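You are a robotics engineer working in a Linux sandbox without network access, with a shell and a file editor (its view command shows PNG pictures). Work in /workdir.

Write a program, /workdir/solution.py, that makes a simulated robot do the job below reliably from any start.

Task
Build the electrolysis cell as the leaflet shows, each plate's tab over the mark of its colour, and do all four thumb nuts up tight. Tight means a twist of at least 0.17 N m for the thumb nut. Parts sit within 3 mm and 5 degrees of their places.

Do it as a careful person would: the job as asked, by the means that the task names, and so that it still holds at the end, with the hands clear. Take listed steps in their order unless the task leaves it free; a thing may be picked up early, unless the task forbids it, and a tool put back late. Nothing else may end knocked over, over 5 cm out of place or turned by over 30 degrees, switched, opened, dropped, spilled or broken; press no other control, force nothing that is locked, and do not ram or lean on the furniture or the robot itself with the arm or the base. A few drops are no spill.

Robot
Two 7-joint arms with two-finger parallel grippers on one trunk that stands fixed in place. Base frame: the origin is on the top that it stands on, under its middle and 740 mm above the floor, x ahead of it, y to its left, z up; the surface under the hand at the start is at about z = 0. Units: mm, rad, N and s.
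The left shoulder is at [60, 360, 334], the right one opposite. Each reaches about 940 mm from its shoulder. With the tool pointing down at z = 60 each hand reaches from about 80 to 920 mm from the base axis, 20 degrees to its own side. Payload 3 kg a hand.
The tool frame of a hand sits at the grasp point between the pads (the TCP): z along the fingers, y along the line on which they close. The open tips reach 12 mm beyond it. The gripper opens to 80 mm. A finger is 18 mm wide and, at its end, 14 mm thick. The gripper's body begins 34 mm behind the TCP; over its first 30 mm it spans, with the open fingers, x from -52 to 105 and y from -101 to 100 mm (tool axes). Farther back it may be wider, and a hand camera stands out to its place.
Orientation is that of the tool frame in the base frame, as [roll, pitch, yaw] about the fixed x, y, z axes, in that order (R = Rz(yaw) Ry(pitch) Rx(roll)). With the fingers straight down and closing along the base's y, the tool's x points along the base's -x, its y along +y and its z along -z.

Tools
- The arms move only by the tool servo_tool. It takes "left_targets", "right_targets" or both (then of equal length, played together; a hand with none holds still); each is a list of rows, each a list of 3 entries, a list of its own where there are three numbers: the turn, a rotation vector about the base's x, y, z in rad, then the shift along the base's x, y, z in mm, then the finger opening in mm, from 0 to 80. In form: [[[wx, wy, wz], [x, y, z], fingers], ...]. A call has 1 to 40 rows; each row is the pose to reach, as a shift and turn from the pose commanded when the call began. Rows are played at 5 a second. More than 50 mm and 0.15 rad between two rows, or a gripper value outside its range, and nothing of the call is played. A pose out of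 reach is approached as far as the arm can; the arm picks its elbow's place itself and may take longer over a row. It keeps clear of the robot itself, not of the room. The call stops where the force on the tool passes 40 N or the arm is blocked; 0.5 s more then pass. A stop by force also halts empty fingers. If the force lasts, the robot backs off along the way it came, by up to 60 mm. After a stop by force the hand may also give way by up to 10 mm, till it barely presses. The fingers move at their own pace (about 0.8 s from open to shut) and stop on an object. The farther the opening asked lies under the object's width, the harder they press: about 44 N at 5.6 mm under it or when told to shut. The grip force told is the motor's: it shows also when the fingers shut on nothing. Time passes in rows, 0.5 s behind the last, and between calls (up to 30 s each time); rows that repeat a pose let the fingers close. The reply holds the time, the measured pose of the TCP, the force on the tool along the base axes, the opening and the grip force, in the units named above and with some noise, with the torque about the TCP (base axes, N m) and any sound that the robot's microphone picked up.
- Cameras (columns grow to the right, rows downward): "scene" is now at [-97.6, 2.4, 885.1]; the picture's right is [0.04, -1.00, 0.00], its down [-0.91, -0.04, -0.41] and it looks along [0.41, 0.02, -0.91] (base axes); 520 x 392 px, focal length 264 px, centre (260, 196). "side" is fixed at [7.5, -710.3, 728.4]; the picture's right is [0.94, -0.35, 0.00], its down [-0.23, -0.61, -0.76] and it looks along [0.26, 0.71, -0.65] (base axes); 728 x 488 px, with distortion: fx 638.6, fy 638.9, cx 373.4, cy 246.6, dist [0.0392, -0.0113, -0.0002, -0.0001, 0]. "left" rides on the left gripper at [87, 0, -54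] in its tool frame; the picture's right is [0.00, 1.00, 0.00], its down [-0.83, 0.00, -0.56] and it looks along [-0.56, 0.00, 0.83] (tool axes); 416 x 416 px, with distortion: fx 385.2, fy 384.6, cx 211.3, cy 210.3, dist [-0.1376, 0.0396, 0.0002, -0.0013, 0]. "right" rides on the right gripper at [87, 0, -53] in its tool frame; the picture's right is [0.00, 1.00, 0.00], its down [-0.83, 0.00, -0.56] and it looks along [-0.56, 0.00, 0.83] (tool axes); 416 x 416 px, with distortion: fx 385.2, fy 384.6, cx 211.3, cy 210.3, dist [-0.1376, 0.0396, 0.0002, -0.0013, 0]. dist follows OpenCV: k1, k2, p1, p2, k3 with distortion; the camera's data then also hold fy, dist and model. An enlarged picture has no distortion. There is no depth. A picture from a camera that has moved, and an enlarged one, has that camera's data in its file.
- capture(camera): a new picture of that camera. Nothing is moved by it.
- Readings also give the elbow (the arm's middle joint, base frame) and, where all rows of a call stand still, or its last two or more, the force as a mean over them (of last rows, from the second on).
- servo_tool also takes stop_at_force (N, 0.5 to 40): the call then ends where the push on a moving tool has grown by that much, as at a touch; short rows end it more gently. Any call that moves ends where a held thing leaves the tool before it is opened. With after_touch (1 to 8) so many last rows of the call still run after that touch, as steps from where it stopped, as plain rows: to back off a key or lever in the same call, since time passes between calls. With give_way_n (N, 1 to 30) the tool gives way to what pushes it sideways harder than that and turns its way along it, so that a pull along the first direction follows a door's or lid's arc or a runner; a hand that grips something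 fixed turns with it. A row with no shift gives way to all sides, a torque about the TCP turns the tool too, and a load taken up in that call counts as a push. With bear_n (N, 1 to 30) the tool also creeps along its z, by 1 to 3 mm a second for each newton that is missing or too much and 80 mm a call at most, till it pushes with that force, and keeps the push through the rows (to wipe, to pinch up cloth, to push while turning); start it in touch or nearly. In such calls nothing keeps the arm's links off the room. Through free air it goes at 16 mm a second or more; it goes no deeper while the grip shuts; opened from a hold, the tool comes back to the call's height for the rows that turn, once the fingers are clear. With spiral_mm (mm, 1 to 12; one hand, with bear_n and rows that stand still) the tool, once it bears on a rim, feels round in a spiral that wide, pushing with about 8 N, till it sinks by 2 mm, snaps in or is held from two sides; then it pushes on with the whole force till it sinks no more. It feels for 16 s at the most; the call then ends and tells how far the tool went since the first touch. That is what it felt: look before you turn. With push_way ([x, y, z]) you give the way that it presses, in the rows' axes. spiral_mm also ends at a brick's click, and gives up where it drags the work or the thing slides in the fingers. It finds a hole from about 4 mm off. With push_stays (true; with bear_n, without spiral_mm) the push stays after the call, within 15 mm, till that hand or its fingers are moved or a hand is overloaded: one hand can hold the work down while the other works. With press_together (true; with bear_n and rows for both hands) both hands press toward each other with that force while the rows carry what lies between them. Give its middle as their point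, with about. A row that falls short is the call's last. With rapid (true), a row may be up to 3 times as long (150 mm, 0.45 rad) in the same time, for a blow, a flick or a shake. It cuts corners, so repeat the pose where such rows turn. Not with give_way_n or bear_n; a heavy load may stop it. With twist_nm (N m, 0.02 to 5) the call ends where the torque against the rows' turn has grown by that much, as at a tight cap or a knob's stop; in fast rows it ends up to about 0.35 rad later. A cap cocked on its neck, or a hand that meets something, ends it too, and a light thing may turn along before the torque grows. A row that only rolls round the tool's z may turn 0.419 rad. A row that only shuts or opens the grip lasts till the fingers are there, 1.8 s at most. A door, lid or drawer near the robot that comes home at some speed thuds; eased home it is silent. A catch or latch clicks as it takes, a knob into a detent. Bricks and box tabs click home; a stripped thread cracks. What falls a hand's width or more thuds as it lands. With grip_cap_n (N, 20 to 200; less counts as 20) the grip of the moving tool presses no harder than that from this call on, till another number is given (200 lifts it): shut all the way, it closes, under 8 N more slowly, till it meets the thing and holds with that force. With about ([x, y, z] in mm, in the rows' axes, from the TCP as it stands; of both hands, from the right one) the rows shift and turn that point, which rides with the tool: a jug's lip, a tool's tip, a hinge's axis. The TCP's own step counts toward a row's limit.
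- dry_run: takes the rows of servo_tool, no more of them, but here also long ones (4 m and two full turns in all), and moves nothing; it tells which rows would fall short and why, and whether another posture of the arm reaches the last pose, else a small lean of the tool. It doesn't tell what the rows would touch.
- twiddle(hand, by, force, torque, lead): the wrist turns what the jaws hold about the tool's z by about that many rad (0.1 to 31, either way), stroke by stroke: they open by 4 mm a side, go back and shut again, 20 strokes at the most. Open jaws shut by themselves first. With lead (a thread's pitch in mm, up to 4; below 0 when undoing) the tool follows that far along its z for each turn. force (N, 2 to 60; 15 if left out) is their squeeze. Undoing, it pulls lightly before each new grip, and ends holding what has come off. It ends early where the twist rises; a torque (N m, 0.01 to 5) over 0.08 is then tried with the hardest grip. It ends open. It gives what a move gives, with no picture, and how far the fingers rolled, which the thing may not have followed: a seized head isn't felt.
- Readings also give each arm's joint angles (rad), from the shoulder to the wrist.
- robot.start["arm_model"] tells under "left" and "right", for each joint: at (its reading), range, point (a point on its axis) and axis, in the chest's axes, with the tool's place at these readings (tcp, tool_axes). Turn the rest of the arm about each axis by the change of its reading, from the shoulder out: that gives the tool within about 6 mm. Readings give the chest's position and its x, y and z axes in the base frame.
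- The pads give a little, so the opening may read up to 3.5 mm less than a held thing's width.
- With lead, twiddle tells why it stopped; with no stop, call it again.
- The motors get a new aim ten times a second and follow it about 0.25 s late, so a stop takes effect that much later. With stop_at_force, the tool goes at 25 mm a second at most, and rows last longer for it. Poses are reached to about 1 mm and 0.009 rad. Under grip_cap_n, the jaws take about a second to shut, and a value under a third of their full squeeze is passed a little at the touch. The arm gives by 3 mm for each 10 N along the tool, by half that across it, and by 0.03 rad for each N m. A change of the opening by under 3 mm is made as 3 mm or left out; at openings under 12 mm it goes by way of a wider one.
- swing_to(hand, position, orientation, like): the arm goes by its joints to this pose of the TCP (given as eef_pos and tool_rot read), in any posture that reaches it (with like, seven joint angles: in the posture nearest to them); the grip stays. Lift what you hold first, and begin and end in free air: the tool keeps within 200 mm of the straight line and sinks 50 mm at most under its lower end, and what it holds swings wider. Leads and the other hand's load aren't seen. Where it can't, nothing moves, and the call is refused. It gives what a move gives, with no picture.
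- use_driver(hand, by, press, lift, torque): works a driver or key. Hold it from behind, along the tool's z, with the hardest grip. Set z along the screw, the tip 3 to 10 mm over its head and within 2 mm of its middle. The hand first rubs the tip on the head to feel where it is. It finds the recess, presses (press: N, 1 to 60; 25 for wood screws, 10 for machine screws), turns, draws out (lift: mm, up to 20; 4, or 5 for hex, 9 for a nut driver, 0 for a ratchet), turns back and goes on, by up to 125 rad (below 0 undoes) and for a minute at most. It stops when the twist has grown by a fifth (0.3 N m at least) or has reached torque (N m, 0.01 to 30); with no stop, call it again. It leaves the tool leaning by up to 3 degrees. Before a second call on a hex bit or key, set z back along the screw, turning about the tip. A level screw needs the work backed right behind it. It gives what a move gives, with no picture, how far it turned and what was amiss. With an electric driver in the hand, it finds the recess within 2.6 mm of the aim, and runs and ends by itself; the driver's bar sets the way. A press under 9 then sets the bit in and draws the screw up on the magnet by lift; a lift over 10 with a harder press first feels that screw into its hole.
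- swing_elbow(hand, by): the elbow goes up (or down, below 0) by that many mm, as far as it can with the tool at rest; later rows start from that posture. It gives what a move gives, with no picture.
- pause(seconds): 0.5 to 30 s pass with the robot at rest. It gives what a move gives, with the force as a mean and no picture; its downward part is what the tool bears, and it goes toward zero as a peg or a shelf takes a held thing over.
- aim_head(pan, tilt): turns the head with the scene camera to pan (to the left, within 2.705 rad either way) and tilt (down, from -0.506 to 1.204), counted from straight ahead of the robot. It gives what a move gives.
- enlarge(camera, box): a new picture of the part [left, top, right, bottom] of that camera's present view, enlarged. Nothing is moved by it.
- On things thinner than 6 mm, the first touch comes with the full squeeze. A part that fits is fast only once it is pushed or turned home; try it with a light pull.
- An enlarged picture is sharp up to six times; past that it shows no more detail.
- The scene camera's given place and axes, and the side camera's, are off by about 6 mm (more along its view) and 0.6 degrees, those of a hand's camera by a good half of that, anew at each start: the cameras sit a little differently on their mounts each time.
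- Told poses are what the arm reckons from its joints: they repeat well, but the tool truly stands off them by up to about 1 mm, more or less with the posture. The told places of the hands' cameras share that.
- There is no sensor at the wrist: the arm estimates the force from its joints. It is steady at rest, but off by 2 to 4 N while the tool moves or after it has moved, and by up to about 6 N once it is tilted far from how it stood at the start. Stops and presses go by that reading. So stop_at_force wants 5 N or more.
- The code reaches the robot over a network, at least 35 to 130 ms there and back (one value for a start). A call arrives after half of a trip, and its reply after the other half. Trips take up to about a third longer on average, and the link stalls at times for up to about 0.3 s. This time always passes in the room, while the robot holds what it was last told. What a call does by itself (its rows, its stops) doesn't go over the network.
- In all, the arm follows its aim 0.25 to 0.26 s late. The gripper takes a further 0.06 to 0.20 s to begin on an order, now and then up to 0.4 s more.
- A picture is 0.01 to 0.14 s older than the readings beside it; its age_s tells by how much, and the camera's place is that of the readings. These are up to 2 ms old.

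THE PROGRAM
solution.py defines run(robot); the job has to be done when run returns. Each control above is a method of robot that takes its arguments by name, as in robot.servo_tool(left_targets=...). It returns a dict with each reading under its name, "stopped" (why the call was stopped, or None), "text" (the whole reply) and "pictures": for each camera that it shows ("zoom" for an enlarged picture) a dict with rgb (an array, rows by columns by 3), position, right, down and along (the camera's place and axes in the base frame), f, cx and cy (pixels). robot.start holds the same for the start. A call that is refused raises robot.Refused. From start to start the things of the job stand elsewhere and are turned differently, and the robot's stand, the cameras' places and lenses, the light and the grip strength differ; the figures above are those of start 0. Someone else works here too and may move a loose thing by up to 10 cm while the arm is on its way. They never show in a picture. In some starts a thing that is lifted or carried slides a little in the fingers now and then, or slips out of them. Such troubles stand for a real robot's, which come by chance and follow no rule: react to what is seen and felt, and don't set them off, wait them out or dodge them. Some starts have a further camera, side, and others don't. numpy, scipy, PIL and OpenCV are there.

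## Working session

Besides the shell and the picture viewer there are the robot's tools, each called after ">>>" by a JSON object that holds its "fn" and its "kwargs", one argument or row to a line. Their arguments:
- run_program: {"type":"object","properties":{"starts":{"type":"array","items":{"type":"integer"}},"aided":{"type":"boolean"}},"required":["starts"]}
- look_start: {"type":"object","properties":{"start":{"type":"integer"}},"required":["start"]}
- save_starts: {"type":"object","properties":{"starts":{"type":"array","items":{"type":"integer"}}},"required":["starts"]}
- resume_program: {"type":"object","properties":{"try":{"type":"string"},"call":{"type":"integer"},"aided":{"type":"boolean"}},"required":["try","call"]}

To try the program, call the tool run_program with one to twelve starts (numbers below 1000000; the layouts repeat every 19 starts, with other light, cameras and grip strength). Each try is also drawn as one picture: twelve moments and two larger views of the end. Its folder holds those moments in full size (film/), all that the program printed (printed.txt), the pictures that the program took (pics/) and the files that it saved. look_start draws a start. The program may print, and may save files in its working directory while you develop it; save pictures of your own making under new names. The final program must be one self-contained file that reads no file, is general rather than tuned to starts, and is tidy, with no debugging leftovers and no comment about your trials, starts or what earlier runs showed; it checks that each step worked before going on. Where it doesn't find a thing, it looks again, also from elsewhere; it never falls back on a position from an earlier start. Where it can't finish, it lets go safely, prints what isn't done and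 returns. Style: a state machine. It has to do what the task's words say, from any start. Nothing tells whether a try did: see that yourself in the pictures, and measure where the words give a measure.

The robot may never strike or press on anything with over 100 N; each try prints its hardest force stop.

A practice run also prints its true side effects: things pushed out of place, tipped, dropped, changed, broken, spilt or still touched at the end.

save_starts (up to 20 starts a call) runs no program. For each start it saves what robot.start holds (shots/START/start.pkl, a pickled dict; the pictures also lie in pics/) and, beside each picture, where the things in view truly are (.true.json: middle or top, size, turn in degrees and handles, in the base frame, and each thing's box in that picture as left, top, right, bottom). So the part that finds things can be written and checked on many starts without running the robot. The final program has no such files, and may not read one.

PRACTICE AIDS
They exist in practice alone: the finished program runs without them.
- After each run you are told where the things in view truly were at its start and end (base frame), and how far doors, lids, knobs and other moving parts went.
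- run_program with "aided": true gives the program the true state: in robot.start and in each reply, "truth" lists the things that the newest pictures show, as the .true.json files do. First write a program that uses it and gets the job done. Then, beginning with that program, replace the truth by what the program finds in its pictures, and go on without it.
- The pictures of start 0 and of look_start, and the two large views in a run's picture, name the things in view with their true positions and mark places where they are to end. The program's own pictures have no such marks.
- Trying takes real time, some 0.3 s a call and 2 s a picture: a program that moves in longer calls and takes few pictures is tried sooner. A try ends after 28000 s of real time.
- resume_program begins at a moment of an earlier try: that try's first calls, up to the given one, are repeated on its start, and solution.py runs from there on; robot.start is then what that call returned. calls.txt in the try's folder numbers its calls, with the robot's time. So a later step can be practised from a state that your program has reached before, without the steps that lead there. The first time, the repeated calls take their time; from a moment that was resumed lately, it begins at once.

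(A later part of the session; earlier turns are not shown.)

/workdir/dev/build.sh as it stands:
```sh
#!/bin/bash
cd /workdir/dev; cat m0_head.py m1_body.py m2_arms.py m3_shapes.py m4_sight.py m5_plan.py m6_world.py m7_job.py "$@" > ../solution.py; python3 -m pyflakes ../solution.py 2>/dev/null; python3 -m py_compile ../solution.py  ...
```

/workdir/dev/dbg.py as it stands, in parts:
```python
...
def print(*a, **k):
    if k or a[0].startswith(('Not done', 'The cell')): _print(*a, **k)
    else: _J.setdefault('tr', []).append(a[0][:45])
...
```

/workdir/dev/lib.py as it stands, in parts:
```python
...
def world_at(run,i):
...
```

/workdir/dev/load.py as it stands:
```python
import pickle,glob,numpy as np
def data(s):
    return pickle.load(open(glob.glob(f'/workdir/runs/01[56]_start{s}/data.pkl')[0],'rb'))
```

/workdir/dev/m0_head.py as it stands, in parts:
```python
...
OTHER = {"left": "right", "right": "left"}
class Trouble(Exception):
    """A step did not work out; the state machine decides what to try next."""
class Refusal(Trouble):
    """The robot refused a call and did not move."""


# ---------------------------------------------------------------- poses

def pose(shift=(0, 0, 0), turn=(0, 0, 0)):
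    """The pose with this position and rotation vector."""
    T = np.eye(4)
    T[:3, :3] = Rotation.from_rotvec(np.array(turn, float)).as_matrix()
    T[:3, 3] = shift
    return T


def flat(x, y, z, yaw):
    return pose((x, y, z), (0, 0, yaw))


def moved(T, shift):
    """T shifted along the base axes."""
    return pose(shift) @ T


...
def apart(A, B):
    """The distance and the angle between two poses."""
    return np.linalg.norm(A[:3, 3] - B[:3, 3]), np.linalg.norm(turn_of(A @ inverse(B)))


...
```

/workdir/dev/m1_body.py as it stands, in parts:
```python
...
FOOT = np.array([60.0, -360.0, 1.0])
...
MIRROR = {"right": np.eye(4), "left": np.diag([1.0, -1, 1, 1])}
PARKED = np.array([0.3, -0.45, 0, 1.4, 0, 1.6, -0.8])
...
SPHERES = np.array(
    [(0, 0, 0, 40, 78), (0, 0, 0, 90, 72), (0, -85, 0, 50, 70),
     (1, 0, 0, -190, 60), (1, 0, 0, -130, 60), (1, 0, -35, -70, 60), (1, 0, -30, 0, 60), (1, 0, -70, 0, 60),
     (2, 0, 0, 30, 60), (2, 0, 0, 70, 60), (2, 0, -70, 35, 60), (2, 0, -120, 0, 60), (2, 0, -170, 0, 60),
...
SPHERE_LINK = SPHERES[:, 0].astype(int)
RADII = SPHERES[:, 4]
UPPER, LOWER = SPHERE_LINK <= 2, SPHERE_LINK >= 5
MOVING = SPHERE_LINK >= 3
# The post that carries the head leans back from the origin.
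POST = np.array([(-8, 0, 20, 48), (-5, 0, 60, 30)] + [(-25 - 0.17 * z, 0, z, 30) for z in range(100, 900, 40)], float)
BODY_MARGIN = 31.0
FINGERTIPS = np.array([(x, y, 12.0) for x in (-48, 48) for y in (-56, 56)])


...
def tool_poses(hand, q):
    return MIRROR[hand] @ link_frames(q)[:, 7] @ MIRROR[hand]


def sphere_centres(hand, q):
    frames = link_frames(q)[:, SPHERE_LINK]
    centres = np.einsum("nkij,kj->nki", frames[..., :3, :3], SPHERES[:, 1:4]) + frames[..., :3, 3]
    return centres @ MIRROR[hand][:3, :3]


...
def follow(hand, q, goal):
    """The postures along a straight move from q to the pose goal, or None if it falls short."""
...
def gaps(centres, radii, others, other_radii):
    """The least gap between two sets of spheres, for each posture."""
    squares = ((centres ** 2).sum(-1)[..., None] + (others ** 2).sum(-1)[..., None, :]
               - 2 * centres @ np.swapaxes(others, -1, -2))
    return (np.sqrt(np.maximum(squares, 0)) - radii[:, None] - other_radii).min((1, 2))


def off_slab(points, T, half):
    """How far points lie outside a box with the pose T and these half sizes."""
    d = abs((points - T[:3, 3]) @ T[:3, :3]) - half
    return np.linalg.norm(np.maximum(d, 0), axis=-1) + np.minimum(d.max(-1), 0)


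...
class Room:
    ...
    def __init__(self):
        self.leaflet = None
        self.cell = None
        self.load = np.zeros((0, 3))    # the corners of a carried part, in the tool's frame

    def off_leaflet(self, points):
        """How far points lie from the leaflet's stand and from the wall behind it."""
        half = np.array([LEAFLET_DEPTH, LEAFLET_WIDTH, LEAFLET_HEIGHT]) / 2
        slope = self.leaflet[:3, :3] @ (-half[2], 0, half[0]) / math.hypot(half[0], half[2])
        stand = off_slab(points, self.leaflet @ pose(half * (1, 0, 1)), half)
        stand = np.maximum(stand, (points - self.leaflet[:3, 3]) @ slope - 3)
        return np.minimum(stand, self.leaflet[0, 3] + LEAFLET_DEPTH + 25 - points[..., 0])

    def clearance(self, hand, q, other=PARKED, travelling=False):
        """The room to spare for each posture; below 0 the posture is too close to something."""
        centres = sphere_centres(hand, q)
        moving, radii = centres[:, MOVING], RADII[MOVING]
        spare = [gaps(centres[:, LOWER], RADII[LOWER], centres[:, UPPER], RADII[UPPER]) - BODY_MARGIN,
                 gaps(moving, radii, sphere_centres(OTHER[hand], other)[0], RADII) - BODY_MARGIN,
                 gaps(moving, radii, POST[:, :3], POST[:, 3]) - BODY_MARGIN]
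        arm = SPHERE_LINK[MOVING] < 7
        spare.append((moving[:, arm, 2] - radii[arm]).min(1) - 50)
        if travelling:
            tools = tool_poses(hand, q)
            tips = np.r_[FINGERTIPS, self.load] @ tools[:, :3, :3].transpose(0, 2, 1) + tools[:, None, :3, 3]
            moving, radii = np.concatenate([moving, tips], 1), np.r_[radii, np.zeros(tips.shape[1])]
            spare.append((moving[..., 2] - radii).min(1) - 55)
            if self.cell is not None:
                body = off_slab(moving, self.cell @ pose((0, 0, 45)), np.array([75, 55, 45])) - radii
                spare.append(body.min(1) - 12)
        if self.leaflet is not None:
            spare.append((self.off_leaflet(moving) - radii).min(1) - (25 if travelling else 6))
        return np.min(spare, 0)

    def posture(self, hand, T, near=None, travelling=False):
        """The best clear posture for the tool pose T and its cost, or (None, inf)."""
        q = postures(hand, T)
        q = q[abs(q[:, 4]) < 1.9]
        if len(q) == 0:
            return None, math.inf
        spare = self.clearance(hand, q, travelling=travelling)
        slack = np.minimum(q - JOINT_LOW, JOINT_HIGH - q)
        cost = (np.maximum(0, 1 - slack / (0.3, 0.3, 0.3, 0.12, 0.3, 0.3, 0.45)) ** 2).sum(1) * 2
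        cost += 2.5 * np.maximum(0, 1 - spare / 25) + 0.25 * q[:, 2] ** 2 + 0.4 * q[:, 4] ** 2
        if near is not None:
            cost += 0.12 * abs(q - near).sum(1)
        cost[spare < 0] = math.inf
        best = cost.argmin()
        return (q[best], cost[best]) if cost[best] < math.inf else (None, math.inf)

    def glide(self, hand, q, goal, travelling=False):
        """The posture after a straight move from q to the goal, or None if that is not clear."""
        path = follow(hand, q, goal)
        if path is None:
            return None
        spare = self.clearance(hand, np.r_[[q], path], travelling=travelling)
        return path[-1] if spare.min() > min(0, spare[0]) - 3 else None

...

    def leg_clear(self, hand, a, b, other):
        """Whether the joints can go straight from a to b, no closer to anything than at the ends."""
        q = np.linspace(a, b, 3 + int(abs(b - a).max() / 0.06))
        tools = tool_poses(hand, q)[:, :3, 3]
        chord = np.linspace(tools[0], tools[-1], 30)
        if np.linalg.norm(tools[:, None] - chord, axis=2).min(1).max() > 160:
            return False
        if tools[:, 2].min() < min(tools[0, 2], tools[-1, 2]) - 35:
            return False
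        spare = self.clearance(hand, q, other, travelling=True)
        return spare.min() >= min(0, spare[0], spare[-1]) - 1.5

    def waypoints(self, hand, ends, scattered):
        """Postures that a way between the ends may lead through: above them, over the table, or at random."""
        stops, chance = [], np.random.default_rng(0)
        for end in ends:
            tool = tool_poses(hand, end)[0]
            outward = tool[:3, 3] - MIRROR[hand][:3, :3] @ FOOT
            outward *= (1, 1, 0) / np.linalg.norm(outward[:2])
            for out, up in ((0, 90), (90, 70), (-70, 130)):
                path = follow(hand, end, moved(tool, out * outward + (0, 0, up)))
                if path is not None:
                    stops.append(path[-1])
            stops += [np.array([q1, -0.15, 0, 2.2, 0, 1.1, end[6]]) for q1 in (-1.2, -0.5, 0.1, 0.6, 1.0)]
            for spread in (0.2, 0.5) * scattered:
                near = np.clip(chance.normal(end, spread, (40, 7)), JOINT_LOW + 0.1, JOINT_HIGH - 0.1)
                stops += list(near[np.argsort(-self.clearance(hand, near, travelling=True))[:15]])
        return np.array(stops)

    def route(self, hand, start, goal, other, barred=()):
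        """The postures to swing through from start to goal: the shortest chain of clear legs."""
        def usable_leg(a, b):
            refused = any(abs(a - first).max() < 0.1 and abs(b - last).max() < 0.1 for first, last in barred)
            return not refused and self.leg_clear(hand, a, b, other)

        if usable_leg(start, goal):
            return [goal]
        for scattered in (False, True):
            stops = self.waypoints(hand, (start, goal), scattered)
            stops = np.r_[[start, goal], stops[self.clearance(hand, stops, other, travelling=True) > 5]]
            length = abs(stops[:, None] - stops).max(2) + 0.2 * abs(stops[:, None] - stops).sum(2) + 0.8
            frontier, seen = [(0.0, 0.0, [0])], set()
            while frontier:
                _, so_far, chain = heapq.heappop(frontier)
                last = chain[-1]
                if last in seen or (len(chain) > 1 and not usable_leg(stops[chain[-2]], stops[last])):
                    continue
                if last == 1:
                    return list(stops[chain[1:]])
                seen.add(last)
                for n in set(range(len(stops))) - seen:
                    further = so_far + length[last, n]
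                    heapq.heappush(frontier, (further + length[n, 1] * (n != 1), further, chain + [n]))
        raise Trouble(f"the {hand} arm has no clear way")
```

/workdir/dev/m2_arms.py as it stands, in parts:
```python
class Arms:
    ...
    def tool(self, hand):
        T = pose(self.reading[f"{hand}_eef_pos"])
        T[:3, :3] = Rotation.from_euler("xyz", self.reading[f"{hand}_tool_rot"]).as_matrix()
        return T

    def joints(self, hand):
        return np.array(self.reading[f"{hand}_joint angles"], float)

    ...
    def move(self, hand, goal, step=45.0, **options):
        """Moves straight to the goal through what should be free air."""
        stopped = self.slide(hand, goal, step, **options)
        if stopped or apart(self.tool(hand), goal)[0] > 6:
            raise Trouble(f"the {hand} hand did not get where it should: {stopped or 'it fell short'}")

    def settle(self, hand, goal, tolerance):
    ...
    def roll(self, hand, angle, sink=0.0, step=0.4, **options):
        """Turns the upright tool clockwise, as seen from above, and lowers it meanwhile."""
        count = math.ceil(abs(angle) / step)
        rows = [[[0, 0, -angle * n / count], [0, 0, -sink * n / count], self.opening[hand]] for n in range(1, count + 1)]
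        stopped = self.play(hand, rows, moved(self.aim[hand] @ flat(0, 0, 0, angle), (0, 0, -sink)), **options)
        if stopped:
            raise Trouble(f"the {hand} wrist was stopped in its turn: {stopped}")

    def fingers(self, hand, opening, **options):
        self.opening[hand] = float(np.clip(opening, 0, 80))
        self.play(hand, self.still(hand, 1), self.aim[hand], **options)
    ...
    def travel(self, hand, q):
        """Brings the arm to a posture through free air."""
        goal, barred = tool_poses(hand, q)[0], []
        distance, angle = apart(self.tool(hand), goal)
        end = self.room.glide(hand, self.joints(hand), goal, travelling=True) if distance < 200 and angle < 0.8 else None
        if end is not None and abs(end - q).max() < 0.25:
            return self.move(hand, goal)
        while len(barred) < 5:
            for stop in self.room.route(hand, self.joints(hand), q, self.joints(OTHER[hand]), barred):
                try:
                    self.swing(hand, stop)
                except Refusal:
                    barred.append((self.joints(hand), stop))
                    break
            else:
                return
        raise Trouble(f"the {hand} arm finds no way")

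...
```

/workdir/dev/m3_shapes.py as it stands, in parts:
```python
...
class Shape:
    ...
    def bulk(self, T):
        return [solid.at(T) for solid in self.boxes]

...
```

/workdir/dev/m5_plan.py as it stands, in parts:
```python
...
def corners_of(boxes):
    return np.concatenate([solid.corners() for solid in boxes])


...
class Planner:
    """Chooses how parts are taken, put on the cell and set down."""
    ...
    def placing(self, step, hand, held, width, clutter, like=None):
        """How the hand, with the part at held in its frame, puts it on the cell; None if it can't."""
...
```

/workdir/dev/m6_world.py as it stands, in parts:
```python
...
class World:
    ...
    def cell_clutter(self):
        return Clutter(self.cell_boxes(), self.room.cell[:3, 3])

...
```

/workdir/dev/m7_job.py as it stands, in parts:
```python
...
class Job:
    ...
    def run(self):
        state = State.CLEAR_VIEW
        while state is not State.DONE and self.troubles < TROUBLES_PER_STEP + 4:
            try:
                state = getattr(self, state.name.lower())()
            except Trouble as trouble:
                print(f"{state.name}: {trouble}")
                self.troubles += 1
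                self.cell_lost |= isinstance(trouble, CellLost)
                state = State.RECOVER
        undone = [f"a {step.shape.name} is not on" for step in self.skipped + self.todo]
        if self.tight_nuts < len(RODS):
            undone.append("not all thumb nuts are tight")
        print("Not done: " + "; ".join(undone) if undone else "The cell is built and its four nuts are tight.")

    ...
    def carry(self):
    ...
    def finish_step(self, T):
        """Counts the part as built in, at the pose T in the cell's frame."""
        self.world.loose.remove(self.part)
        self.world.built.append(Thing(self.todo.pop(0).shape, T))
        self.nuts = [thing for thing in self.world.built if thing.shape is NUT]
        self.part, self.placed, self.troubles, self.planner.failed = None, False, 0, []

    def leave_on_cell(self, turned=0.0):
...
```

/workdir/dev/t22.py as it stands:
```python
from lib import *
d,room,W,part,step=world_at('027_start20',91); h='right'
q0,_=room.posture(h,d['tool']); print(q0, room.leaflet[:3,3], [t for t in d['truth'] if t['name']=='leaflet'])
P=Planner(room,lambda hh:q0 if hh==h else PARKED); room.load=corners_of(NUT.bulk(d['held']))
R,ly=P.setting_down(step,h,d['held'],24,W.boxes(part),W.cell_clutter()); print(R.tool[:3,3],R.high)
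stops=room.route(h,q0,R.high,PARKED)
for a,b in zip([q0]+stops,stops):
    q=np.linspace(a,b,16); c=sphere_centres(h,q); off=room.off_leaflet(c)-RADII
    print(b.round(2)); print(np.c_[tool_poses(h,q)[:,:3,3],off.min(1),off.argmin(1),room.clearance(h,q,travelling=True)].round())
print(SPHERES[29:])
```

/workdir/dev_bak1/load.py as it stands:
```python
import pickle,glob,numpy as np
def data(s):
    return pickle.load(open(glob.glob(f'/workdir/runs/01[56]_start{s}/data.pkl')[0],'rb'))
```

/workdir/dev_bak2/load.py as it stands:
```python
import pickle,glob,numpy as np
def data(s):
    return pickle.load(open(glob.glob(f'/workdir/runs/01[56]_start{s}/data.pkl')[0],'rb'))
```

View /workdir/v/a.png

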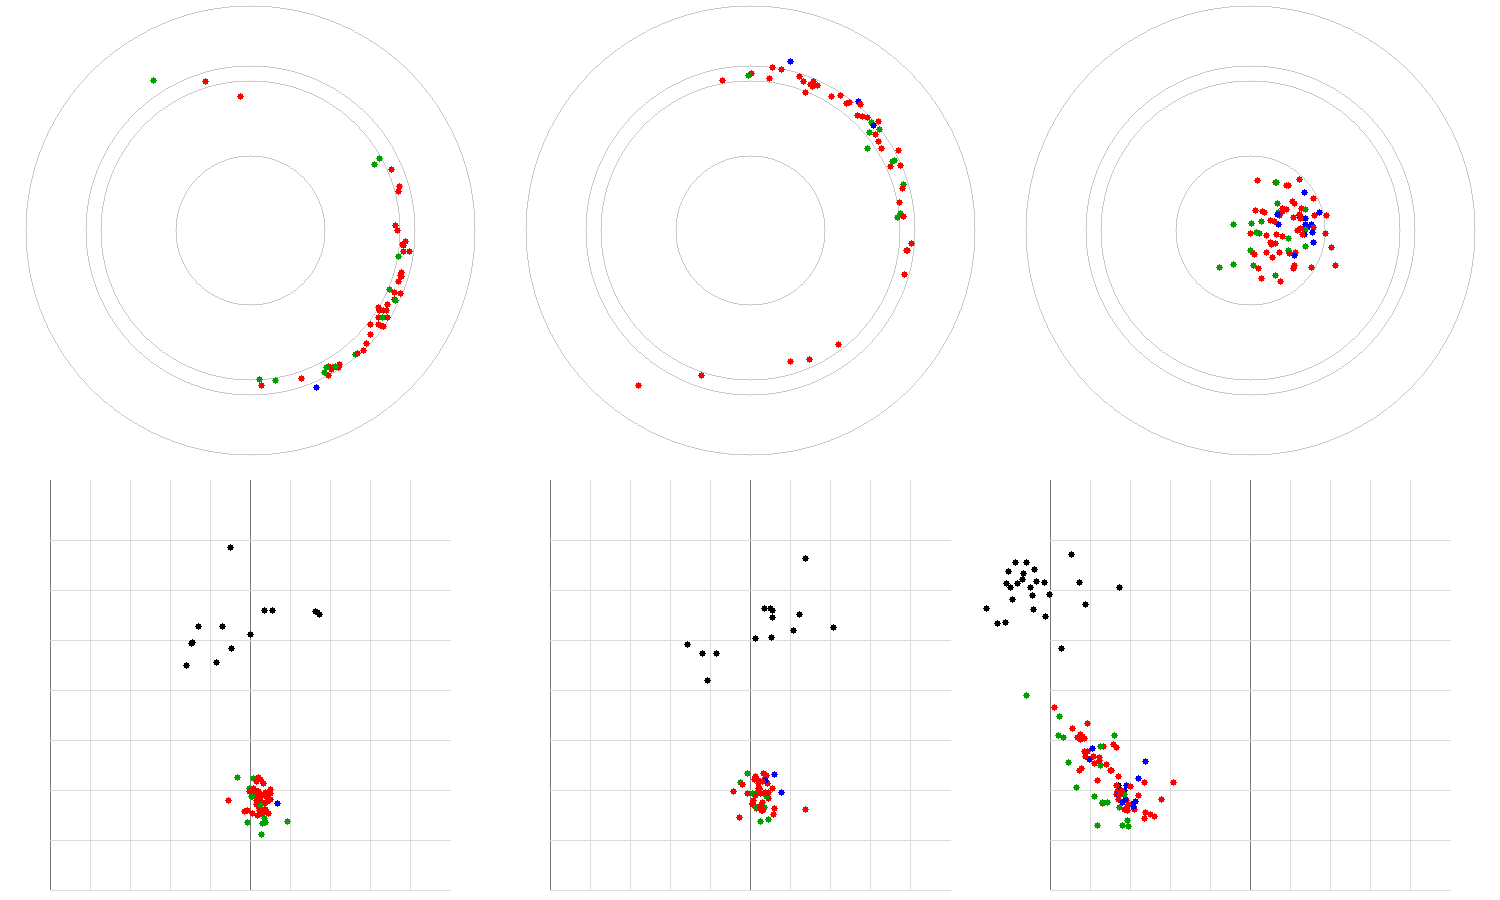

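```bash
cd /workdir/dev; cp -r /workdir/dev /workdir/dev_bak3 2>/dev/null; python3 - <<'E'
import re
s=open('m1_body.py').read()
s=s.replace("""    [(0, 0, 0, 40, 78), (0, 0, 0, 90, 72), (0, -85, 0, 50, 70),
     (1, 0, 0, -190, 60), (1, 0, 0, -130, 60), (1, 0, -35, -70, 60),""","""    [(0, 0, 0, 40, 78), (0, 0, 0, 75, 78), (0, 0, 0, 110, 78), (0, 0, 0, 145, 78), (0, -85, 0, 50, 70),
     (1, 0, 0, -130, 60), (1, 0, -35, -70, 60),""")
s=s.replace("""POST = np.array([(-8, 0, 20, 48), (-5, 0, 60, 30)] + [(-25 - 0.17 * z, 0, z, 30) for z in range(100, 900, 40)], float)
BODY_MARGIN = 31.0
FINGERTIPS = np.array([(x, y, 12.0) for x in (-48, 48) for y in (-56, 56)])
""","""POST = np.array([(-8, 0, 20, 48), (-5, 0, 60, 30), (-22, 0, 100, 30)]
                + [(-25 - 0.17 * z, 0, z, 30) for z in range(140, 900, 40)], float)
BODY_MARGIN = 31.0      # what the robot itself keeps free between its parts
FINGERTIPS = np.array([(x, y, 12.0) for x in (-48, 0, 48) for y in (-56, 0, 56)])
DRAWING_AWAY = 0.15     # the slope at which a way leaves a thing that its end is too close to
""")
a=s.index("    def clearance(self"); b=s.index("    def posture(self")
s=s[:a]+'''    def spares(self, hand, q, other=PARKED, travelling=False):
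        """The room to spare, a row for each posture and a column for each danger; below 0 it is too close."""
        centres = sphere_centres(hand, q)
        moving, radii, margin = centres[:, MOVING], RADII[MOVING], BODY_MARGIN + self.caution
        spare = [gaps(centres[:, LOWER], RADII[LOWER], centres[:, UPPER], RADII[UPPER]) - margin,
                 gaps(moving, radii, sphere_centres(OTHER[hand], other)[0], RADII) - margin,
                 gaps(moving, radii, POST[:, :3], POST[:, 3]) - margin]
        arm = SPHERE_LINK[MOVING] < 7
        spare.append((moving[:, arm, 2] - radii[arm]).min(1) - 50)
        if travelling:
            tools = tool_poses(hand, q)
            tips = np.r_[FINGERTIPS, self.load] @ tools[:, :3, :3].transpose(0, 2, 1) + tools[:, None, :3, 3]
            moving, radii = np.concatenate([moving, tips], 1), np.r_[radii, np.zeros(tips.shape[1])]
            spare.append((moving[..., 2] - radii).min(1) - 55)
            if self.cell is not None:
                spare.append(off_slab(moving, self.cell @ pose((0, 0, 45)), np.array([75, 55, 45])) - radii - 12)
        if self.leaflet is not None:
            spare.append(self.off_leaflet(moving) - radii - (25 if travelling else 6))
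        return np.column_stack(spare)

    def clearance(self, hand, q, other=PARKED, travelling=False):
        return self.spares(hand, q, other, travelling).min(1)

    def way_clear(self, hand, q, other, slope=DRAWING_AWAY):
        """Whether a way through these postures is clear, or draws away from what its ends are too close to."""
        spare = self.spares(hand, q, other, travelling=True)
        steps = np.linalg.norm(np.diff(tool_poses(hand, q)[:, :3, 3], axis=0), axis=1)
        gain = slope * np.r_[0, steps.cumsum()][:, None]
        return (spare > np.minimum(0, np.minimum(spare[0] + gain, spare[-1] + gain[-1] - gain)) - 1.5).all()

'''+s[b:]
s=s.replace('''        self.load = np.zeros((0, 3))    # the corners of a carried part, in the tool's frame
''','''        self.load = np.zeros((0, 3))    # the corners of a carried part, in the tool's frame
        self.caution = 0.0              # a further margin, after the robot has held a hand back
''')
s=s.replace('''    def glide(self, hand, q, goal, travelling=False):''','''    def glide(self, hand, q, goal):''')
s=s.replace('''        spare = self.clearance(hand, np.r_[[q], path], travelling=travelling)
        return path[-1] if spare.min() > min(0, spare[0]) - 3 else None''','''        spare = self.spares(hand, np.r_[[q], path])
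        return path[-1] if (spare > np.minimum(0, spare[0]) - 3).all() else None''')
s=s.replace('''    def leg_clear(self, hand, a, b, other):
        """Whether the joints can go straight from a to b, no closer to anything than at the ends."""
        q = np.linspace(a, b, 3 + int(abs(b - a).max() / 0.06))''','''    def leg_clear(self, hand, a, b, other, slope):
        """Whether the joints can go straight from a to b."""
        q = np.linspace(a, b, 5 + int(abs(b - a).max() / 0.04))''')
s=s.replace('''        spare = self.clearance(hand, q, other, travelling=True)
        return spare.min() >= min(0, spare[0], spare[-1]) - 1.5
''','''        return self.way_clear(hand, q, other, slope)
''')
s=s.replace('''        """Postures that a way between the ends may lead through: above them, over the table, or at random."""''','''        """Postures that a way between the ends may lead through: next to them, over the table, or at random."""''')
s=s.replace('''            outward = tool[:3, 3] - MIRROR[hand][:3, :3] @ FOOT
            outward *= (1, 1, 0) / np.linalg.norm(outward[:2])
            for out, up in ((0, 90), (90, 70), (-70, 130)):
                path = follow(hand, end, moved(tool, out * outward + (0, 0, up)))
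''','''            for shift in [(0, 0, 90)] + [carry(flat(0, 0, 60, n * math.tau / 8), (90, 0, 0)) for n in range(8)]:
                path = follow(hand, end, moved(tool, shift))
''')
s=s.replace('''        def usable_leg(a, b):
            refused = any(abs(a - first).max() < 0.1 and abs(b - last).max() < 0.1 for first, last in barred)
            return not refused and self.leg_clear(hand, a, b, other)

        if usable_leg(start, goal):
            return [goal]
        for scattered in (False, True):''','''        def usable_leg(a, b, slope):
            refused = any(abs(a - first).max() < 0.1 and abs(b - last).max() < 0.1 for first, last in barred)
            return not refused and self.leg_clear(hand, a, b, other, slope)

        if usable_leg(start, goal, DRAWING_AWAY):
            return [goal]
        for scattered, slope in ((False, DRAWING_AWAY), (True, DRAWING_AWAY), (True, 0)):''')
s=s.replace("not usable_leg(stops[chain[-2]], stops[last])):","not usable_leg(stops[chain[-2]], stops[last], slope)):")
open('m1_body.py','w').write(s)
s=open('m2_arms.py').read()
s=s.replace('''        end = self.room.glide(hand, self.joints(hand), goal, travelling=True) if distance < 200 and angle < 0.8 else None
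        if end is not None and abs(end - q).max() < 0.25:
            return self.move(hand, goal)
''','''        path = follow(hand, self.joints(hand), goal) if distance < 200 and angle < 0.8 else None
        if path is not None and abs(path[-1] - q).max() < 0.25:
            if self.room.way_clear(hand, np.r_[[self.joints(hand)], path], self.joints(OTHER[hand])):
                return self.move(hand, goal)
''')
s=s.replace('''        if stopped or apart(self.tool(hand), goal)[0] > 6:
            raise Trouble(f"the {hand} hand did not get where it should: {stopped or 'it fell short'}")
''','''        if stopped:
            raise Trouble(f"the {hand} hand did not get where it should: {stopped}")
        if apart(self.tool(hand), goal)[0] > 6:
            raise HeldBack(f"the {hand} hand fell short")
''')
open('m2_arms.py','w').write(s)
s=open('m0_head.py').read()
s=s.replace('''    """The robot refused a call and did not move."""
''','''    """The robot refused a call and did not move."""


class HeldBack(Trouble):
    """The robot ended a move short of its goal, to keep clear of itself."""
''')
open('m0_head.py','w').write(s)
s=open('m7_job.py').read()
s=s.replace('''                self.cell_lost |= isinstance(trouble, CellLost)
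''','''                self.cell_lost |= isinstance(trouble, CellLost)
                self.room.caution = min(12, self.room.caution + 3 * isinstance(trouble, HeldBack))
''')
s=s.replace('''        self.part, self.placed, self.troubles, self.planner.failed = None, False, 0, []
''','''        self.part, self.placed, self.troubles = None, False, 0
        self.planner.failed, self.room.caution = [], 0.0
''')
open('m7_job.py','w').write(s)
E
sed -i 's/^print(SPHERES.*//' t22.py; python3 t22.py 2>&1 | tail -60; sed -n 84,112p ../runs/027_start18/log.txt | cut -c1-200
```

```text
[-0.41  0.41  0.48  2.18  0.47  0.67 -1.99] [537.14 -30.14   0.01] [{'name': 'leaflet', 'centre': [630.0, -30.0, 133.0], 'size': [420.0, 193.0, 265.0], 'yaw': -89.0, 'tilt': 0, 'foot_top_z': [0.0, 265.0]}]
[332.37  -0.03  16.18] [ 0.27  0.28  0.55  2.33  0.25  0.91 -2.51]
[-0.55  0.11  0.48  2.37  0.57  0.83 -2.14]
[[ 611. -275.  126.   22.   35.  -41.]
 [ 607. -280.  131.   28.   35.  -37.]
 [ 604. -285.  135.   33.   35.  -32.]
 [ 600. -289.  140.   39.   35.  -27.]
 [ 596. -294.  144.   45.   35.  -23.]
 [ 592. -298.  148.   51.   36.  -19.]
 [ 588. -303.  153.   55.   36.  -14.]
 [ 584. -307.  157.   59.   36.   -8.]
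 [ 579. -311.  161.   63.   36.   -2.]
 [ 575. -316.  165.   68.   36.    4.]
 [ 571. -320.  168.   72.   36.   10.]
 [ 566. -324.  172.   76.   36.   15.]
 [ 561. -328.  176.   80.   36.   21.]
 [ 557. -331.  179.   84.   36.   27.]
 [ 552. -335.  183.   87.   36.   33.]
 [ 547. -339.  186.   91.   36.   39.]]
[ 0.27  0.28  0.55  2.33  0.25  0.91 -2.51]
[[ 547. -339.  186.   91.   36.   39.]
 [ 543. -310.  182.   55.   36.   30.]
 [ 537. -282.  177.   45.   36.   20.]
 [ 529. -255.  173.   48.   36.    9.]
 [ 520. -228.  169.   53.   36.   13.]
 [ 509. -202.  165.   57.   33.   19.]
 [ 497. -177.  161.   58.   33.   27.]
 [ 483. -153.  157.   60.   33.   35.]
 [ 468. -129.  153.   64.   33.   39.]
 [ 452. -107.  149.   70.   33.   45.]
 [ 434.  -86.  145.   77.   33.   52.]
 [ 416.  -66.  141.   86.   33.   54.]
 [ 396.  -48.  137.   97.   33.   50.]
 [ 376.  -31.  133.  109.   33.   46.]
 [ 354.  -15.  130.  122.   33.   42.]
 [ 332.   -0.  126.  137.   33.   39.]]
  #50 81.8 servo l  [215.1 421.3  63.3] y-0 t12 w 38.9 g 0.0 F [0.7, 0.6, -0.1] Mz -0.04  
  #51 83.2 servo l {'stop_at_force': 8.0} [215.3 421.   43.9] y-0 t11 w 38.9 g 0.0 F [-0.9, 0.5, 0.1] Mz 0.0  
  #52 84.8 servo l {'stop_at_force': 5.0} [215.2 421.1  27.9] y-1 t11 w 38.9 g 0.1 F [-0.1, -0.8, -0.2] Mz -0.17  
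  #53 86.4 servo l {'grip_cap_n': 20} [215.1 421.   27.9] y-1 t11 w 26.3 g 18.9 F [0.0, -0.8, -0.2] Mz -0.18  
  #54 87.6 servo l  [215.5 420.8  42.3] y-1 t12 w 26.3 g 18.9 F [0.5, -0.8, -2.0] Mz -0.22  
  #55 88.8 servo l  [215.2 420.3  72.6] y-1 t12 w 26.3 g 19.3 F [0.4, 0.3, -2.0] Mz -0.1  
  #56 89.8 servo l  [215.5 421.1 112. ] y0 t11 w 26.3 g 19.4 F [-0.1, 1.0, -1.2] Mz -0.16  
CARRY gasket 0
  look 10 l
    best_fit gasket (212.2 453.2 103.5 y-90 t1) 0.65  err[-1.8 -0.8 -1.5] tt2
    best_fit gasket (213.2 450.6 104.0 y-90 t2) 0.59  err[-0.8 -3.4 -1. ] tt2
  #59 swing_to REFUSED swing_to was refused: it found no way there; nothing moved
  #60 swing_to REFUSED swing_to was refused: it found no way there; nothing moved
  #61 swing_to REFUSED swing_to was refused: it found no way there; nothing moved
  #62 93.3 swing l  [296.6 338.1 125.7] y-13 t10 w 26.3 g 20.0 F [0.2, 0.8, 0.2] Mz -0.13  
  #63 swing_to REFUSED swing_to was refused: it found no way there; nothing moved
  #64 swing_to REFUSED swing_to was refused: it found no way there; nothing moved
TROUBLE carry the left arm finds no way
RECOVER gasket 0
CARRY gasket 0
  look 11 l
    best_fit gasket (303.1 367.9 112.2 y-103 t15) 0.63  err[ 0.1 -0.1 -0.8] tt15
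    best_fit gasket (302.3 365.8 112.3 y-102 t16) 0.58  err[-0.7 -2.2 -0.7] tt15
  #67 101.1 swing l  [246.5 122.  158.7] y171 t17 w 26.3 g 18.7 F [-0.3, -0.6, -1.2] Mz -0.02  
  #68 102.7 swing l  [172.8 108.5 136.7] y164 t12 w 26.3 g 19.5 F [0.4, -0.4, -1.6] Mz -0.05  
   plan left (173.4 108.2 46.7 y164 t168) c2.9 w29.0 o0   part (213.8 452.3 19.5 y-90 t0) held (-0.6 -32.5 8.0 y89 t168) cpu1
ALIGN gasket 0
  look 12 l
    best_fit gasket (168.4 76.6 127.4 y74 t1) 0.65  err[ 1.4 -0.4 -1.6] tt1
```

```bash
cd /workdir/dev; cat > t23.py <<'E'
from lib import *
old={}
for f in ('m0_head','m1_body'): exec(open(f'/workdir/dev_bak3/{f}.py').read(),old)
d,room,W,part,step=world_at('027_start18',10); h='left'
q0,_=room.posture(h,d['tool']); print(q0, room.spares(h,q0)[:,:4])
P=Planner(room,lambda hh:q0 if hh==h else PARKED); room.load=corners_of(GASKET.bulk(d['held']))
R=P.placing(step,h,d['held'],29,W.cell_clutter()); print(R.tool[:3,3],R.high)
ro=old['Room'](); ro.leaflet,ro.cell,ro.load=room.leaflet,room.cell,room.load
barred=[]
for k in range(4):
    stops=ro.route(h,q0,R.high,PARKED,barred); barred.append((q0,stops[0]))
    q=np.linspace(q0,stops[0],20); print(len(stops),stops[0],tool_poses(h,stops[0])[0,:3,3],room.spares(h,q)[:,:4].min(0))
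print('new')
a=q0
for b in room.route(h,q0,R.high,PARKED):
    q=np.linspace(a,b,20); print(b,tool_poses(h,b)[0,:3,3],room.spares(h,q)[:,:4].min(0)); a=b
E
python3 t23.py; sed -n 725,790p ../runs/027_start25/log.txt | cut -c1-250
```

```text
ALIGN thumb nut 11
  look 80 l
    best_fit thumb nut (328.4 34.0 172.9 y157 t2) 0.33  err[-0.6  1.   0.9] tt63
    best_fit cell base (365.1 -6.7 0.1 y6 t0) 0.70  err[0.1 0.3 0.1] tt0
    fit cell base (365.0 -6.8 0.1 y6 t0) 0.78  err[0.  0.2 0.1] tt0
  #462 653.2 servo l  [337.5  28.8 125.8] y157 t0 w 21.6 g 27.4 F [1.8, 0.2, 2.1] Mz 0.06  
  #463 654.8 servo l {'stop_at_force': 8.0} [336.7  28.9 100.9] y156 t0 w 21.6 g 27.3 F [-1.1, 0.6, 2.0] Mz 0.1  
  look 81 l
    best_fit thumb nut (335.2 30.1 94.2 y156 t2) 0.29  err[-0.8  1.1  0.2] tt63
    locate thumb nut (336.4 28.8 93.1 y23 t4) 0.39  err[ 0.4 -0.2 -0.9] tt63
    best_fit cell base (365.1 -6.5 0.2 y6 t0) 0.61  err[0.1 0.5 0.2] tt0
    fit cell base (365.1 -6.5 0.2 y6 t0) 0.70  err[0.1 0.5 0.2] tt0
  #466 658.0 servo l {'stop_at_force': 8.0} [335.2  30.7 102.4] y156 t0 w 21.6 g 27.3 F [0.8, -0.7, 0.7] Mz 0.08  
  look 82 l
    best_fit thumb nut (335.2 30.6 94.8 y23 t4) 0.33  err[ 1.2 -0.4 -0.2] tt63
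    best_fit cell base (365.2 -6.5 0.1 y6 t0) 0.62  err[0.2 0.5 0.1] tt0
    fit cell base (365.2 -6.6 0.1 y6 t0) 0.71  err[0.2 0.4 0.1] tt0
   plan left (335.3 30.5 87.0 y156 t180) c-1.3 w24.0 o0   part (148.4 -117.0 9.5 y-25 t31) held (0.1 -0.0 7.5 y133 t176) cpu3
THREAD thumb nut 11
  #469 661.0 servo l  [335.6  30.7  97.7] y156 t0 w 21.6 g 27.6 F [1.2, -0.8, 4.9] Mz 0.19  
  #470 661.8 servo l  [335.6  30.7  97.7] y156 t0 w 21.6 g 27.5 F [1.2, -1.5, 3.2] Mz 0.19  
  #471 662.6 servo l  [335.6  30.7  97.7] y156 t0 w 21.6 g 27.5 F [1.0, -1.4, 3.1] Mz 0.19  
  #472 663.4 servo l  [335.6  30.7  97.7] y156 t0 w 21.6 g 27.6 F [1.1, -1.5, 3.0] Mz 0.19  
  #473 664.5 servo l {'stop_at_force': 5.0} [335.7  30.6  97.7] y156 t0 w 21.6 g 27.3 F [0.7, -0.3, 3.7] Mz 0.01 stopped in row 3 (left hand): the force on the tool changed by as much 
  #474 673.8 servo l {'bear_n': 8.0, 'spiral_mm': 3, 'push_way': [0, 0, -1]} [336.7  21.8  91.6] y156 t0 w 21.6 g 27.8 F [2.2, -0.7, 1.2] Mz 0.13 stopped in row 2 (left hand): it sank and bears again, or is held from ['the left tool went since the fi
  #475 679.6 servo l {'bear_n': 5.0, 'about': [-0.10912227511767014, 0.020546917972346534, -7.530427134887944]} [334.1  23.3  92.8] y-51 t0 w 21.6 g 26.7 F [-5.4, 1.4, 6.6] Mz 0.25  
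  #476 682.6 servo l {'stop_at_force': 11.0} [336.7  22.4  99.4] y-50 t0 w 21.6 g 27.7 F [-0.2, 0.8, 0.7] Mz 0.19  
TROUBLE thread the thread has not taken the thumb nut
RECOVER thumb nut 11
  #477 683.6 servo l  [336.3  22.4 130.4] y-50 t0 w 21.6 g 27.4 F [1.1, -0.2, -0.5] Mz 0.05  
CARRY thumb nut 11
  look 83 l
    best_fit thumb nut (331.5 27.1 123.1 y177 t4) 0.24  err[-3.5  3.1 -0.9] tt40
    locate thumb nut (317.8 45.9 104.2 y170 t3) 0.33  err[-17.2  21.9 -19.8] tt40
  #480 690.8 swing l  [308.3  43.1 195.5] y156 t0 w 21.6 g 27.1 F [0.2, 1.3, 0.2] Mz 0.16  
   plan left (308.1 43.5 105.7 y156 t180) c0.5 w24.0 o0   part (148.4 -117.0 9.5 y-25 t31) held (-30.0 -0.8 26.2 y139 t177) cpu0
ALIGN thumb nut 11
  look 84 l
    best_fit thumb nut (335.3 30.8 169.2 y17 t3) 0.32  err[ 25.3 -11.2 -19.8] tt40
    best_fit cell base (365.4 -6.5 0.1 y6 t0) 0.73  err[0.4 0.5 0.1] tt0
    fit cell base (365.3 -6.6 0.1 y6 t0) 0.76  err[0.3 0.4 0.1] tt0
  #483 693.9 servo l  [308.2  43.7 145.9] y156 t0 w 21.6 g 27.4 F [2.3, 0.1, 1.2] Mz 0.01  
  #484 695.5 servo l {'stop_at_force': 8.0} [308.3  43.6 121. ] y156 t0 w 21.6 g 27.4 F [-0.2, 0.6, 0.6] Mz 0.04  
  look 85 l
    best_fit thumb nut (330.6 33.8 98.6 y17 t3) 0.34  err[ 20.6  -9.2 -16.4] tt40
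    best_fit cell base (365.5 -6.4 -0.1 y6 t0) 0.64  err[ 0.5  0.6 -0.1] tt0
    fit cell base (365.5 -6.4 -0.1 y6 t0) 0.68  err[ 0.5  0.6 -0.1] tt0
  #487 698.5 servo l {'stop_at_force': 8.0} [313.2  41.2 117.7] y156 t0 w 21.6 g 27.4 F [-0.7, 0.0, 1.3] Mz 0.22  
  look 86 l
    best_fit thumb nut (334.9 31.5 96.3 y17 t3) 0.34  err[ 19.9  -8.5 -14.7] tt40
    best_fit cell base (365.4 -6.5 0.1 y6 t0) 0.65  err[0.4 0.5 0.1] tt0
    fit cell base (365.3 -6.5 0.1 y6 t0) 0.68  err[0.3 0.5 0.1] tt0
   plan left (313.7 40.4 100.8 y156 t180) c-1.4 w24.0 o0   part (148.4 -117.0 9.5 y-25 t31) held (-23.8 0.1 21.3 y139 t177) cpu3
THREAD thumb nut 11
  #490 701.5 servo l  [313.6  40.1 111.4] y156 t0 w 21.6 g 27.3 F [0.2, 0.4, 1.1] Mz 0.23  
  #491 702.3 servo l  [313.5  40.2 111.2] y156 t0 w 21.6 g 27.1 F [0.0, 0.0, 0.4] Mz 0.16  
  #492 703.1 servo l  [313.6  40.2 111.1] y156 t0 w 21.6 g 27.5 F [0.0, 0.3, 1.0] Mz 0.21  
  #493 704.7 servo l {'stop_at_force': 5.0} [313.5  40.8 104.3] y156 t0 w 21.6 g 27.8 F [0.2, 0.7, 2.9] Mz 0.17  
  #494 710.5 servo l {'bear_n': 5.0, 'about': [21.697184338547686, -9.671505996799887, -21.317320142613653]} [352.8  12.8  85. ] y-51 t0 w 21.6 g 27.4 F [6.1, 3.8, 5.3] Mz 0.07  
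  #495 713.5 servo l {'stop_at_force': 11.0} [350.4  12.4  91.6] y-50 t0 w 21.6 g 27.5 F [0.3, 1.1, -0.7] Mz 0.02  
TROUBLE thread the thread has not taken the thumb nut
RECOVER thumb nut 11
  #496 716.5 servo l {'stop_at_force': 11.0} [350.5  12.2  99.8] y-50 t0 w 21.6 g 27.4 F [1.1, 0.5, 0.6] Mz -0.02  
  #497 717.7 servo l  [350.3  13.1 130.2] y-50 t0 w 21.6 g 27.4 F [-0.1, -0.2, 0.4] Mz 0.08  
CARRY thumb nut 11
  look 87 lTraceback (most recent call last):
  File "/workdir/dev/t23.py", line 5, in <module>
    q0,_=room.posture(h,d['tool']); print(q0, room.spares(h,q0)[:,:4])
                                              ~~~~~~~~~~~^^^^^^
  File "m1_body", line 159, in spares
  File "m1_body", line 65, in sphere_centres
  File "m1_body", line 52, in link_frames
TypeError: unsupported operand type(s) for *: 'NoneType' and 'float'
```

```bash
cd /workdir/dev; sed -n 684,724p ../runs/027_start25/log.txt | cut -c1-200; sed -n 944,1030p ../runs/027_start25/log.txt | grep -v "^  #" | cut -c1-200; cat sv.py; python3 sv.py 4 450 027_start25:77 027_start25:78 027_start25:79 027_start25:80 027_start25:82 027_start25:83 027_start25:86 027_start25:70
```

```text
  #425 605.1 servo r {'stop_at_force': 11.0} [395.3 -43.5  92.4] y160 t0 w 21.4 g 26.7 F [-0.2, -0.3, 0.2] Mz 0.0 stopped in row 9 (right hand): the force on the tool changed by as muc 
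  #426 606.1 servo r  [395.4 -42.3  92.4] y160 t0 w 32.4 g 0.0 F [0.8, -0.1, -0.7] Mz 0.03  
  #427 607.3 servo r  [395.5 -42.6 117.4] y160 t0 w 32.4 g 0.0 F [0.9, -0.2, -0.3] Mz -0.04  
  #428 608.5 servo r  [395.5 -43.1 152.6] y160 t0 w 32.4 g 0.0 F [1.2, 0.5, -1.6] Mz -0.23  
  #429 609.4 servo r  [395.9 -42.7 176.6] y160 t0 w 32.4 g 0.0 F [-0.1, 0.1, -2.2] Mz -0.18  
CHOOSE thumb nut 11
   plan right (395.0 -43.0 86.5 y6 t180) c-1.5 w24.0 o0   part None held None cpu0
SURVEY thumb nut 11
  #430 612.8 swing r  [ 432.1 -245.   822.1] y-112 t34 w 32.4 g 0.0 F [0.6, 0.2, -1.9] Mz -0.11  
    search thumb nut (141.9 -114.5 20.5 y-7 t14) 0.51  err[-7.1  2.5  9.5] tt90
    search thumb nut (297.4 -14.1 13.4 y0 t19) 0.10  err[-45.6  34.9 -71.6] tt0
    search thumb nut (353.1 222.9 8.6 y-5 t17) 0.09  err[-33.9 186.9 -76.4] tt0
CHOOSE thumb nut 11
   plan left (147.0 -116.5 15.5 y-3 t166) c1.7 w24.0 o34   part (145.3 -116.4 8.7 y177 t14) held None cpu1
APPROACH thumb nut 11
  #439 621.8 swing l  [472.2  77.9 346.9] y30 t0 w 31.6 g 0.0 F [0.8, 0.6, 2.1] Mz 0.23  
  #440 623.7 swing l  [ 146.8 -117.   125.2] y-3 t14 w 31.6 g 0.0 F [1.2, 1.1, 1.3] Mz 0.08  
  look 76 l
    locate thumb nut (149.9 -117.1 12.1 y-110 t89) 0.56  err[ 0.9 -0.1  1.1] tt90
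  #443 627.7 swing l  [ 145.2 -115.8  126.6] y-20 t20 w 31.6 g 0.1 F [1.3, 1.9, 0.5] Mz 0.0  
  look 77 l
    locate thumb nut (148.9 -117.3 10.5 y-111 t91) 0.50  err[-0.1 -0.3 -0.5] tt90
  #446 630.5 servo l  [ 145.3 -115.8  126.6] y-20 t20 w 34.6 g 0.0 F [1.3, 1.9, 0.4] Mz -0.01  
  #447 633.8 servo l {'stop_at_force': 12.0} [ 144.4 -115.4   61.5] y-21 t20 w 34.6 g 0.0 F [0.2, 1.2, 2.8] Mz 0.14  
  look 78 l
    locate thumb nut (144.7 -114.4 5.3 y-149 t29) 0.40  err[-4.3  2.6 -5.7] tt90
    locate thumb nut (148.5 -117.1 9.9 y-140 t31) 0.49  err[-0.5 -0.1 -1.1] tt90
   plan left (145.2 -115.6 16.1 y-25 t153) c1.2 w24.0 o34   part (148.4 -117.0 9.5 y-25 t31) held None cpu2
GRIP thumb nut 11
  #450 636.6 servo l  [ 145.  -115.6   51. ] y-24 t27 w 34.6 g 0.0 F [-0.4, -0.3, 1.6] Mz 0.17  
  #451 638.0 servo l {'stop_at_force': 8.0} [ 144.9 -115.4   32.2] y-25 t27 w 34.6 g 0.0 F [0.9, 1.5, 2.0] Mz -0.04  
  #452 639.6 servo l {'stop_at_force': 5.0} [ 144.9 -115.6   16.6] y-25 t27 w 34.6 g 0.1 F [0.5, 1.3, 2.0] Mz 0.24  
  #453 641.0 servo l {'grip_cap_n': 30} [ 144.8 -115.6   16.6] y-25 t27 w 21.6 g 27.0 F [0.5, 1.0, 2.3] Mz 0.25  
  #454 642.2 servo l  [ 145.1 -115.3   31.1] y-25 t27 w 21.6 g 27.5 F [0.0, 0.9, -2.5] Mz -0.09  
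  #455 643.4 servo l  [ 145.  -115.4   61.3] y-25 t27 w 21.6 g 27.4 F [-0.3, 1.4, -0.7] Mz 0.14  
  #456 644.6 servo l  [ 145.1 -115.1  125.5] y-25 t27 w 21.6 g 27.4 F [-0.4, 1.0, -0.9] Mz 0.16  
CARRY thumb nut 11
  look 79 l
    best_fit thumb nut (145.4 -115.9 115.1 y-24 t29) 0.34  err[-3.6  1.1 -4.9] tt89
  #459 649.8 swing l  [330.4  32.5 179. ] y156 t0 w 21.6 g 27.4 F [0.1, 0.7, -0.1] Mz 0.1  
   plan left (330.6 32.4 89.0 y156 t180) c0.7 w24.0 o0   part (148.4 -117.0 9.5 y-25 t31) held (-4.3 0.3 9.5 y-0 t178) cpu0
RECOVER thumb nut 11
CARRY thumb nut 11
  look 104 l
    best_fit thumb nut (336.9 30.5 103.7 y118 t4) 0.28  err[ 28.9   3.5 -20.3] tt47
    locate thumb nut (332.5 30.0 111.9 y-52 t24) 0.36  err[ 24.5   3.  -12.1] tt47
   plan left (323.6 5.0 104.7 y-114 t180) c-0.8 w24.0 o0   part (148.4 -117.0 9.5 y-25 t31) held (-25.2 -0.6 18.2 y-120 t156) cpu0
SET_DOWN thumb nut 11
  look 105 l
    locate thumb nut (225.9 80.6 7.2 y-51 t168) 0.49  err[ 0.9  2.6 -2.8] tt48
    best_fit sheet tray (359.1 270.1 -0.0 y0 t0) 0.60 
CHOOSE thumb nut 11
   plan left (222.6 80.3 15.5 y179 t160) c18.3 w24.0 o34   part (225.3 80.2 9.6 y179 t168) held None cpu3
APPROACH thumb nut 11
  look 106 l
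    locate thumb nut (224.7 78.6 10.3 y179 t49) 0.71  err[-0.3  0.6  0.3] tt48
    best_fit sheet tray (360.0 270.7 -0.0 y0 t0) 0.66 
  look 107 r
    locate thumb nut (224.3 79.1 12.5 y-64 t3) 0.41  err[-0.7  1.1  2.5] tt48
    locate thumb nut (223.1 81.0 9.5 y-47 t14) 0.45  err[-1.9  3.  -0.5] tt48
    best_fit sheet tray (360.0 270.8 -0.0 y0 t0) 0.02 
  look 108 r
    locate thumb nut (221.2 84.5 8.5 y39 t62) 0.35  err[-3.8  6.5 -1.5] tt48
    locate thumb nut (226.4 76.5 12.9 y-130 t35) 0.38  err[ 1.4 -1.5  2.9] tt48
TROUBLE approach the thumb nut is not where it was
RECOVER thumb nut 11
CHOOSE thumb nut 11
   plan right (223.6 79.5 15.5 y-69 t166) c1.4 w24.0 o34   part None held None cpu0
SEARCH thumb nut 11
  look 109 r
    search thumb nut (227.1 77.4 13.6 y-151 t40) 0.52  err[ 2.1 -0.6  3.6] tt48
    search thumb nut (257.4 173.5 9.0 y179 t54) 0.15  err[32.4 95.5 -1. ] tt48
    search thumb nut (257.2 230.8 12.1 y159 t30) 0.09  err[ 32.2 152.8   2.1] tt48
CHOOSE thumb nut 11
   plan right (222.8 81.9 16.5 y-54 t140) c1.9 w24.0 o34   part (225.4 78.3 9.6 y-54 t40) held None cpu1
APPROACH thumb nut 11
  look 110 r
    locate thumb nut (224.5 78.9 9.7 y-159 t49) 0.58  err[-0.5  0.9 -0.3] tt48
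    best_fit sheet tray (360.0 270.6 -0.0 y0 t0) 0.02 
  look 111 r
    locate thumb nut (224.3 79.1 10.1 y-150 t49) 0.70  err[-0.7  1.1  0.1] tt48
    best_fit sheet tray (360.0 270.7 -0.0 y0 t0) 0.00 
   plan right (221.2 83.4 16.4 y-54 t134) c1.7 w24.0 o34   part (224.3 79.1 9.9 y-54 t49) held None cpu1
GRIP thumb nut 11
CARRY thumb nut 11
  look 112 r
    best_fit thumb nut (249.7 60.1 119.1 y-54 t48) 0.48  err[-0.3  1.1 -0.9] tt48
   plan right (337.1 30.4 87.9 y6 t180) c0.5 w24.0 o0   part (224.3 79.1 9.9 y-54 t49) held (-1.6 -0.2 8.4 y-0 t178) cpu0
ALIGN thumb nut 11
  look 113 r
    best_fit thumb nut (335.5 30.1 169.6 y6 t2) 0.42  err[-0.5  0.1  0.6] tt2
    best_fit cell base (364.4 -6.2 -0.1 y6 t0) 0.60  err[-0.6  0.8 -0.1] tt0
    fit cell base (364.8 -6.1 0.0 y6 t0) 0.72  err[-0.2  0.9  0. ] tt0
  look 114 r
    best_fit thumb nut (334.5 30.8 95.0 y6 t2) 0.46  err[-1.5  0.8 -0. ] tt2
    best_fit cell base (364.7 -5.7 0.3 y6 t0) 0.48  err[-0.3  1.3  0.3] tt0
    fit cell base (364.8 -5.7 0.4 y6 t0) 0.57  err[-0.2  1.3  0.4] tt0
   plan right (336.4 31.3 87.8 y6 t180) c-1.5 w24.0 o0   part (224.3 79.1 9.9 y-54 t49) held (-1.6 -0.2 8.3 y-0 t178) cpu2
# sv.py run:look[:what] ...   what: p part, c cell, f fixtures, h held, l loose
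from lib import *
ims=[];lab=[]
cols=int(sys.argv[1]); W=int(sys.argv[2])
for a in sys.argv[3:]:
    r,i,*w=a.split(':'); w=''.join(w); v=view(r,int(i)); d=v.d; it=[]
    if 'p' in w and d['part']: it.append((SH[d['part'][0]],d['part'][1]))
    if 'h' in w and d['held'] is not None: it.append((SH[d['part'][0]],d['tool']@d['held']))
    if 'c' in w: it.append((CELL,d['cell']))
    if 'f' in w: it+=[(SH[n],T) for n,T in d['fixtures']]
    if 'l' in w: it+=[(SH[n],T) for n,T in d['loose']]
    ims.append(draw(v,it)); lab.append(a+' '+d['state'])
mont(ims,cols,W,'/workdir/v/a.png',lab)
```

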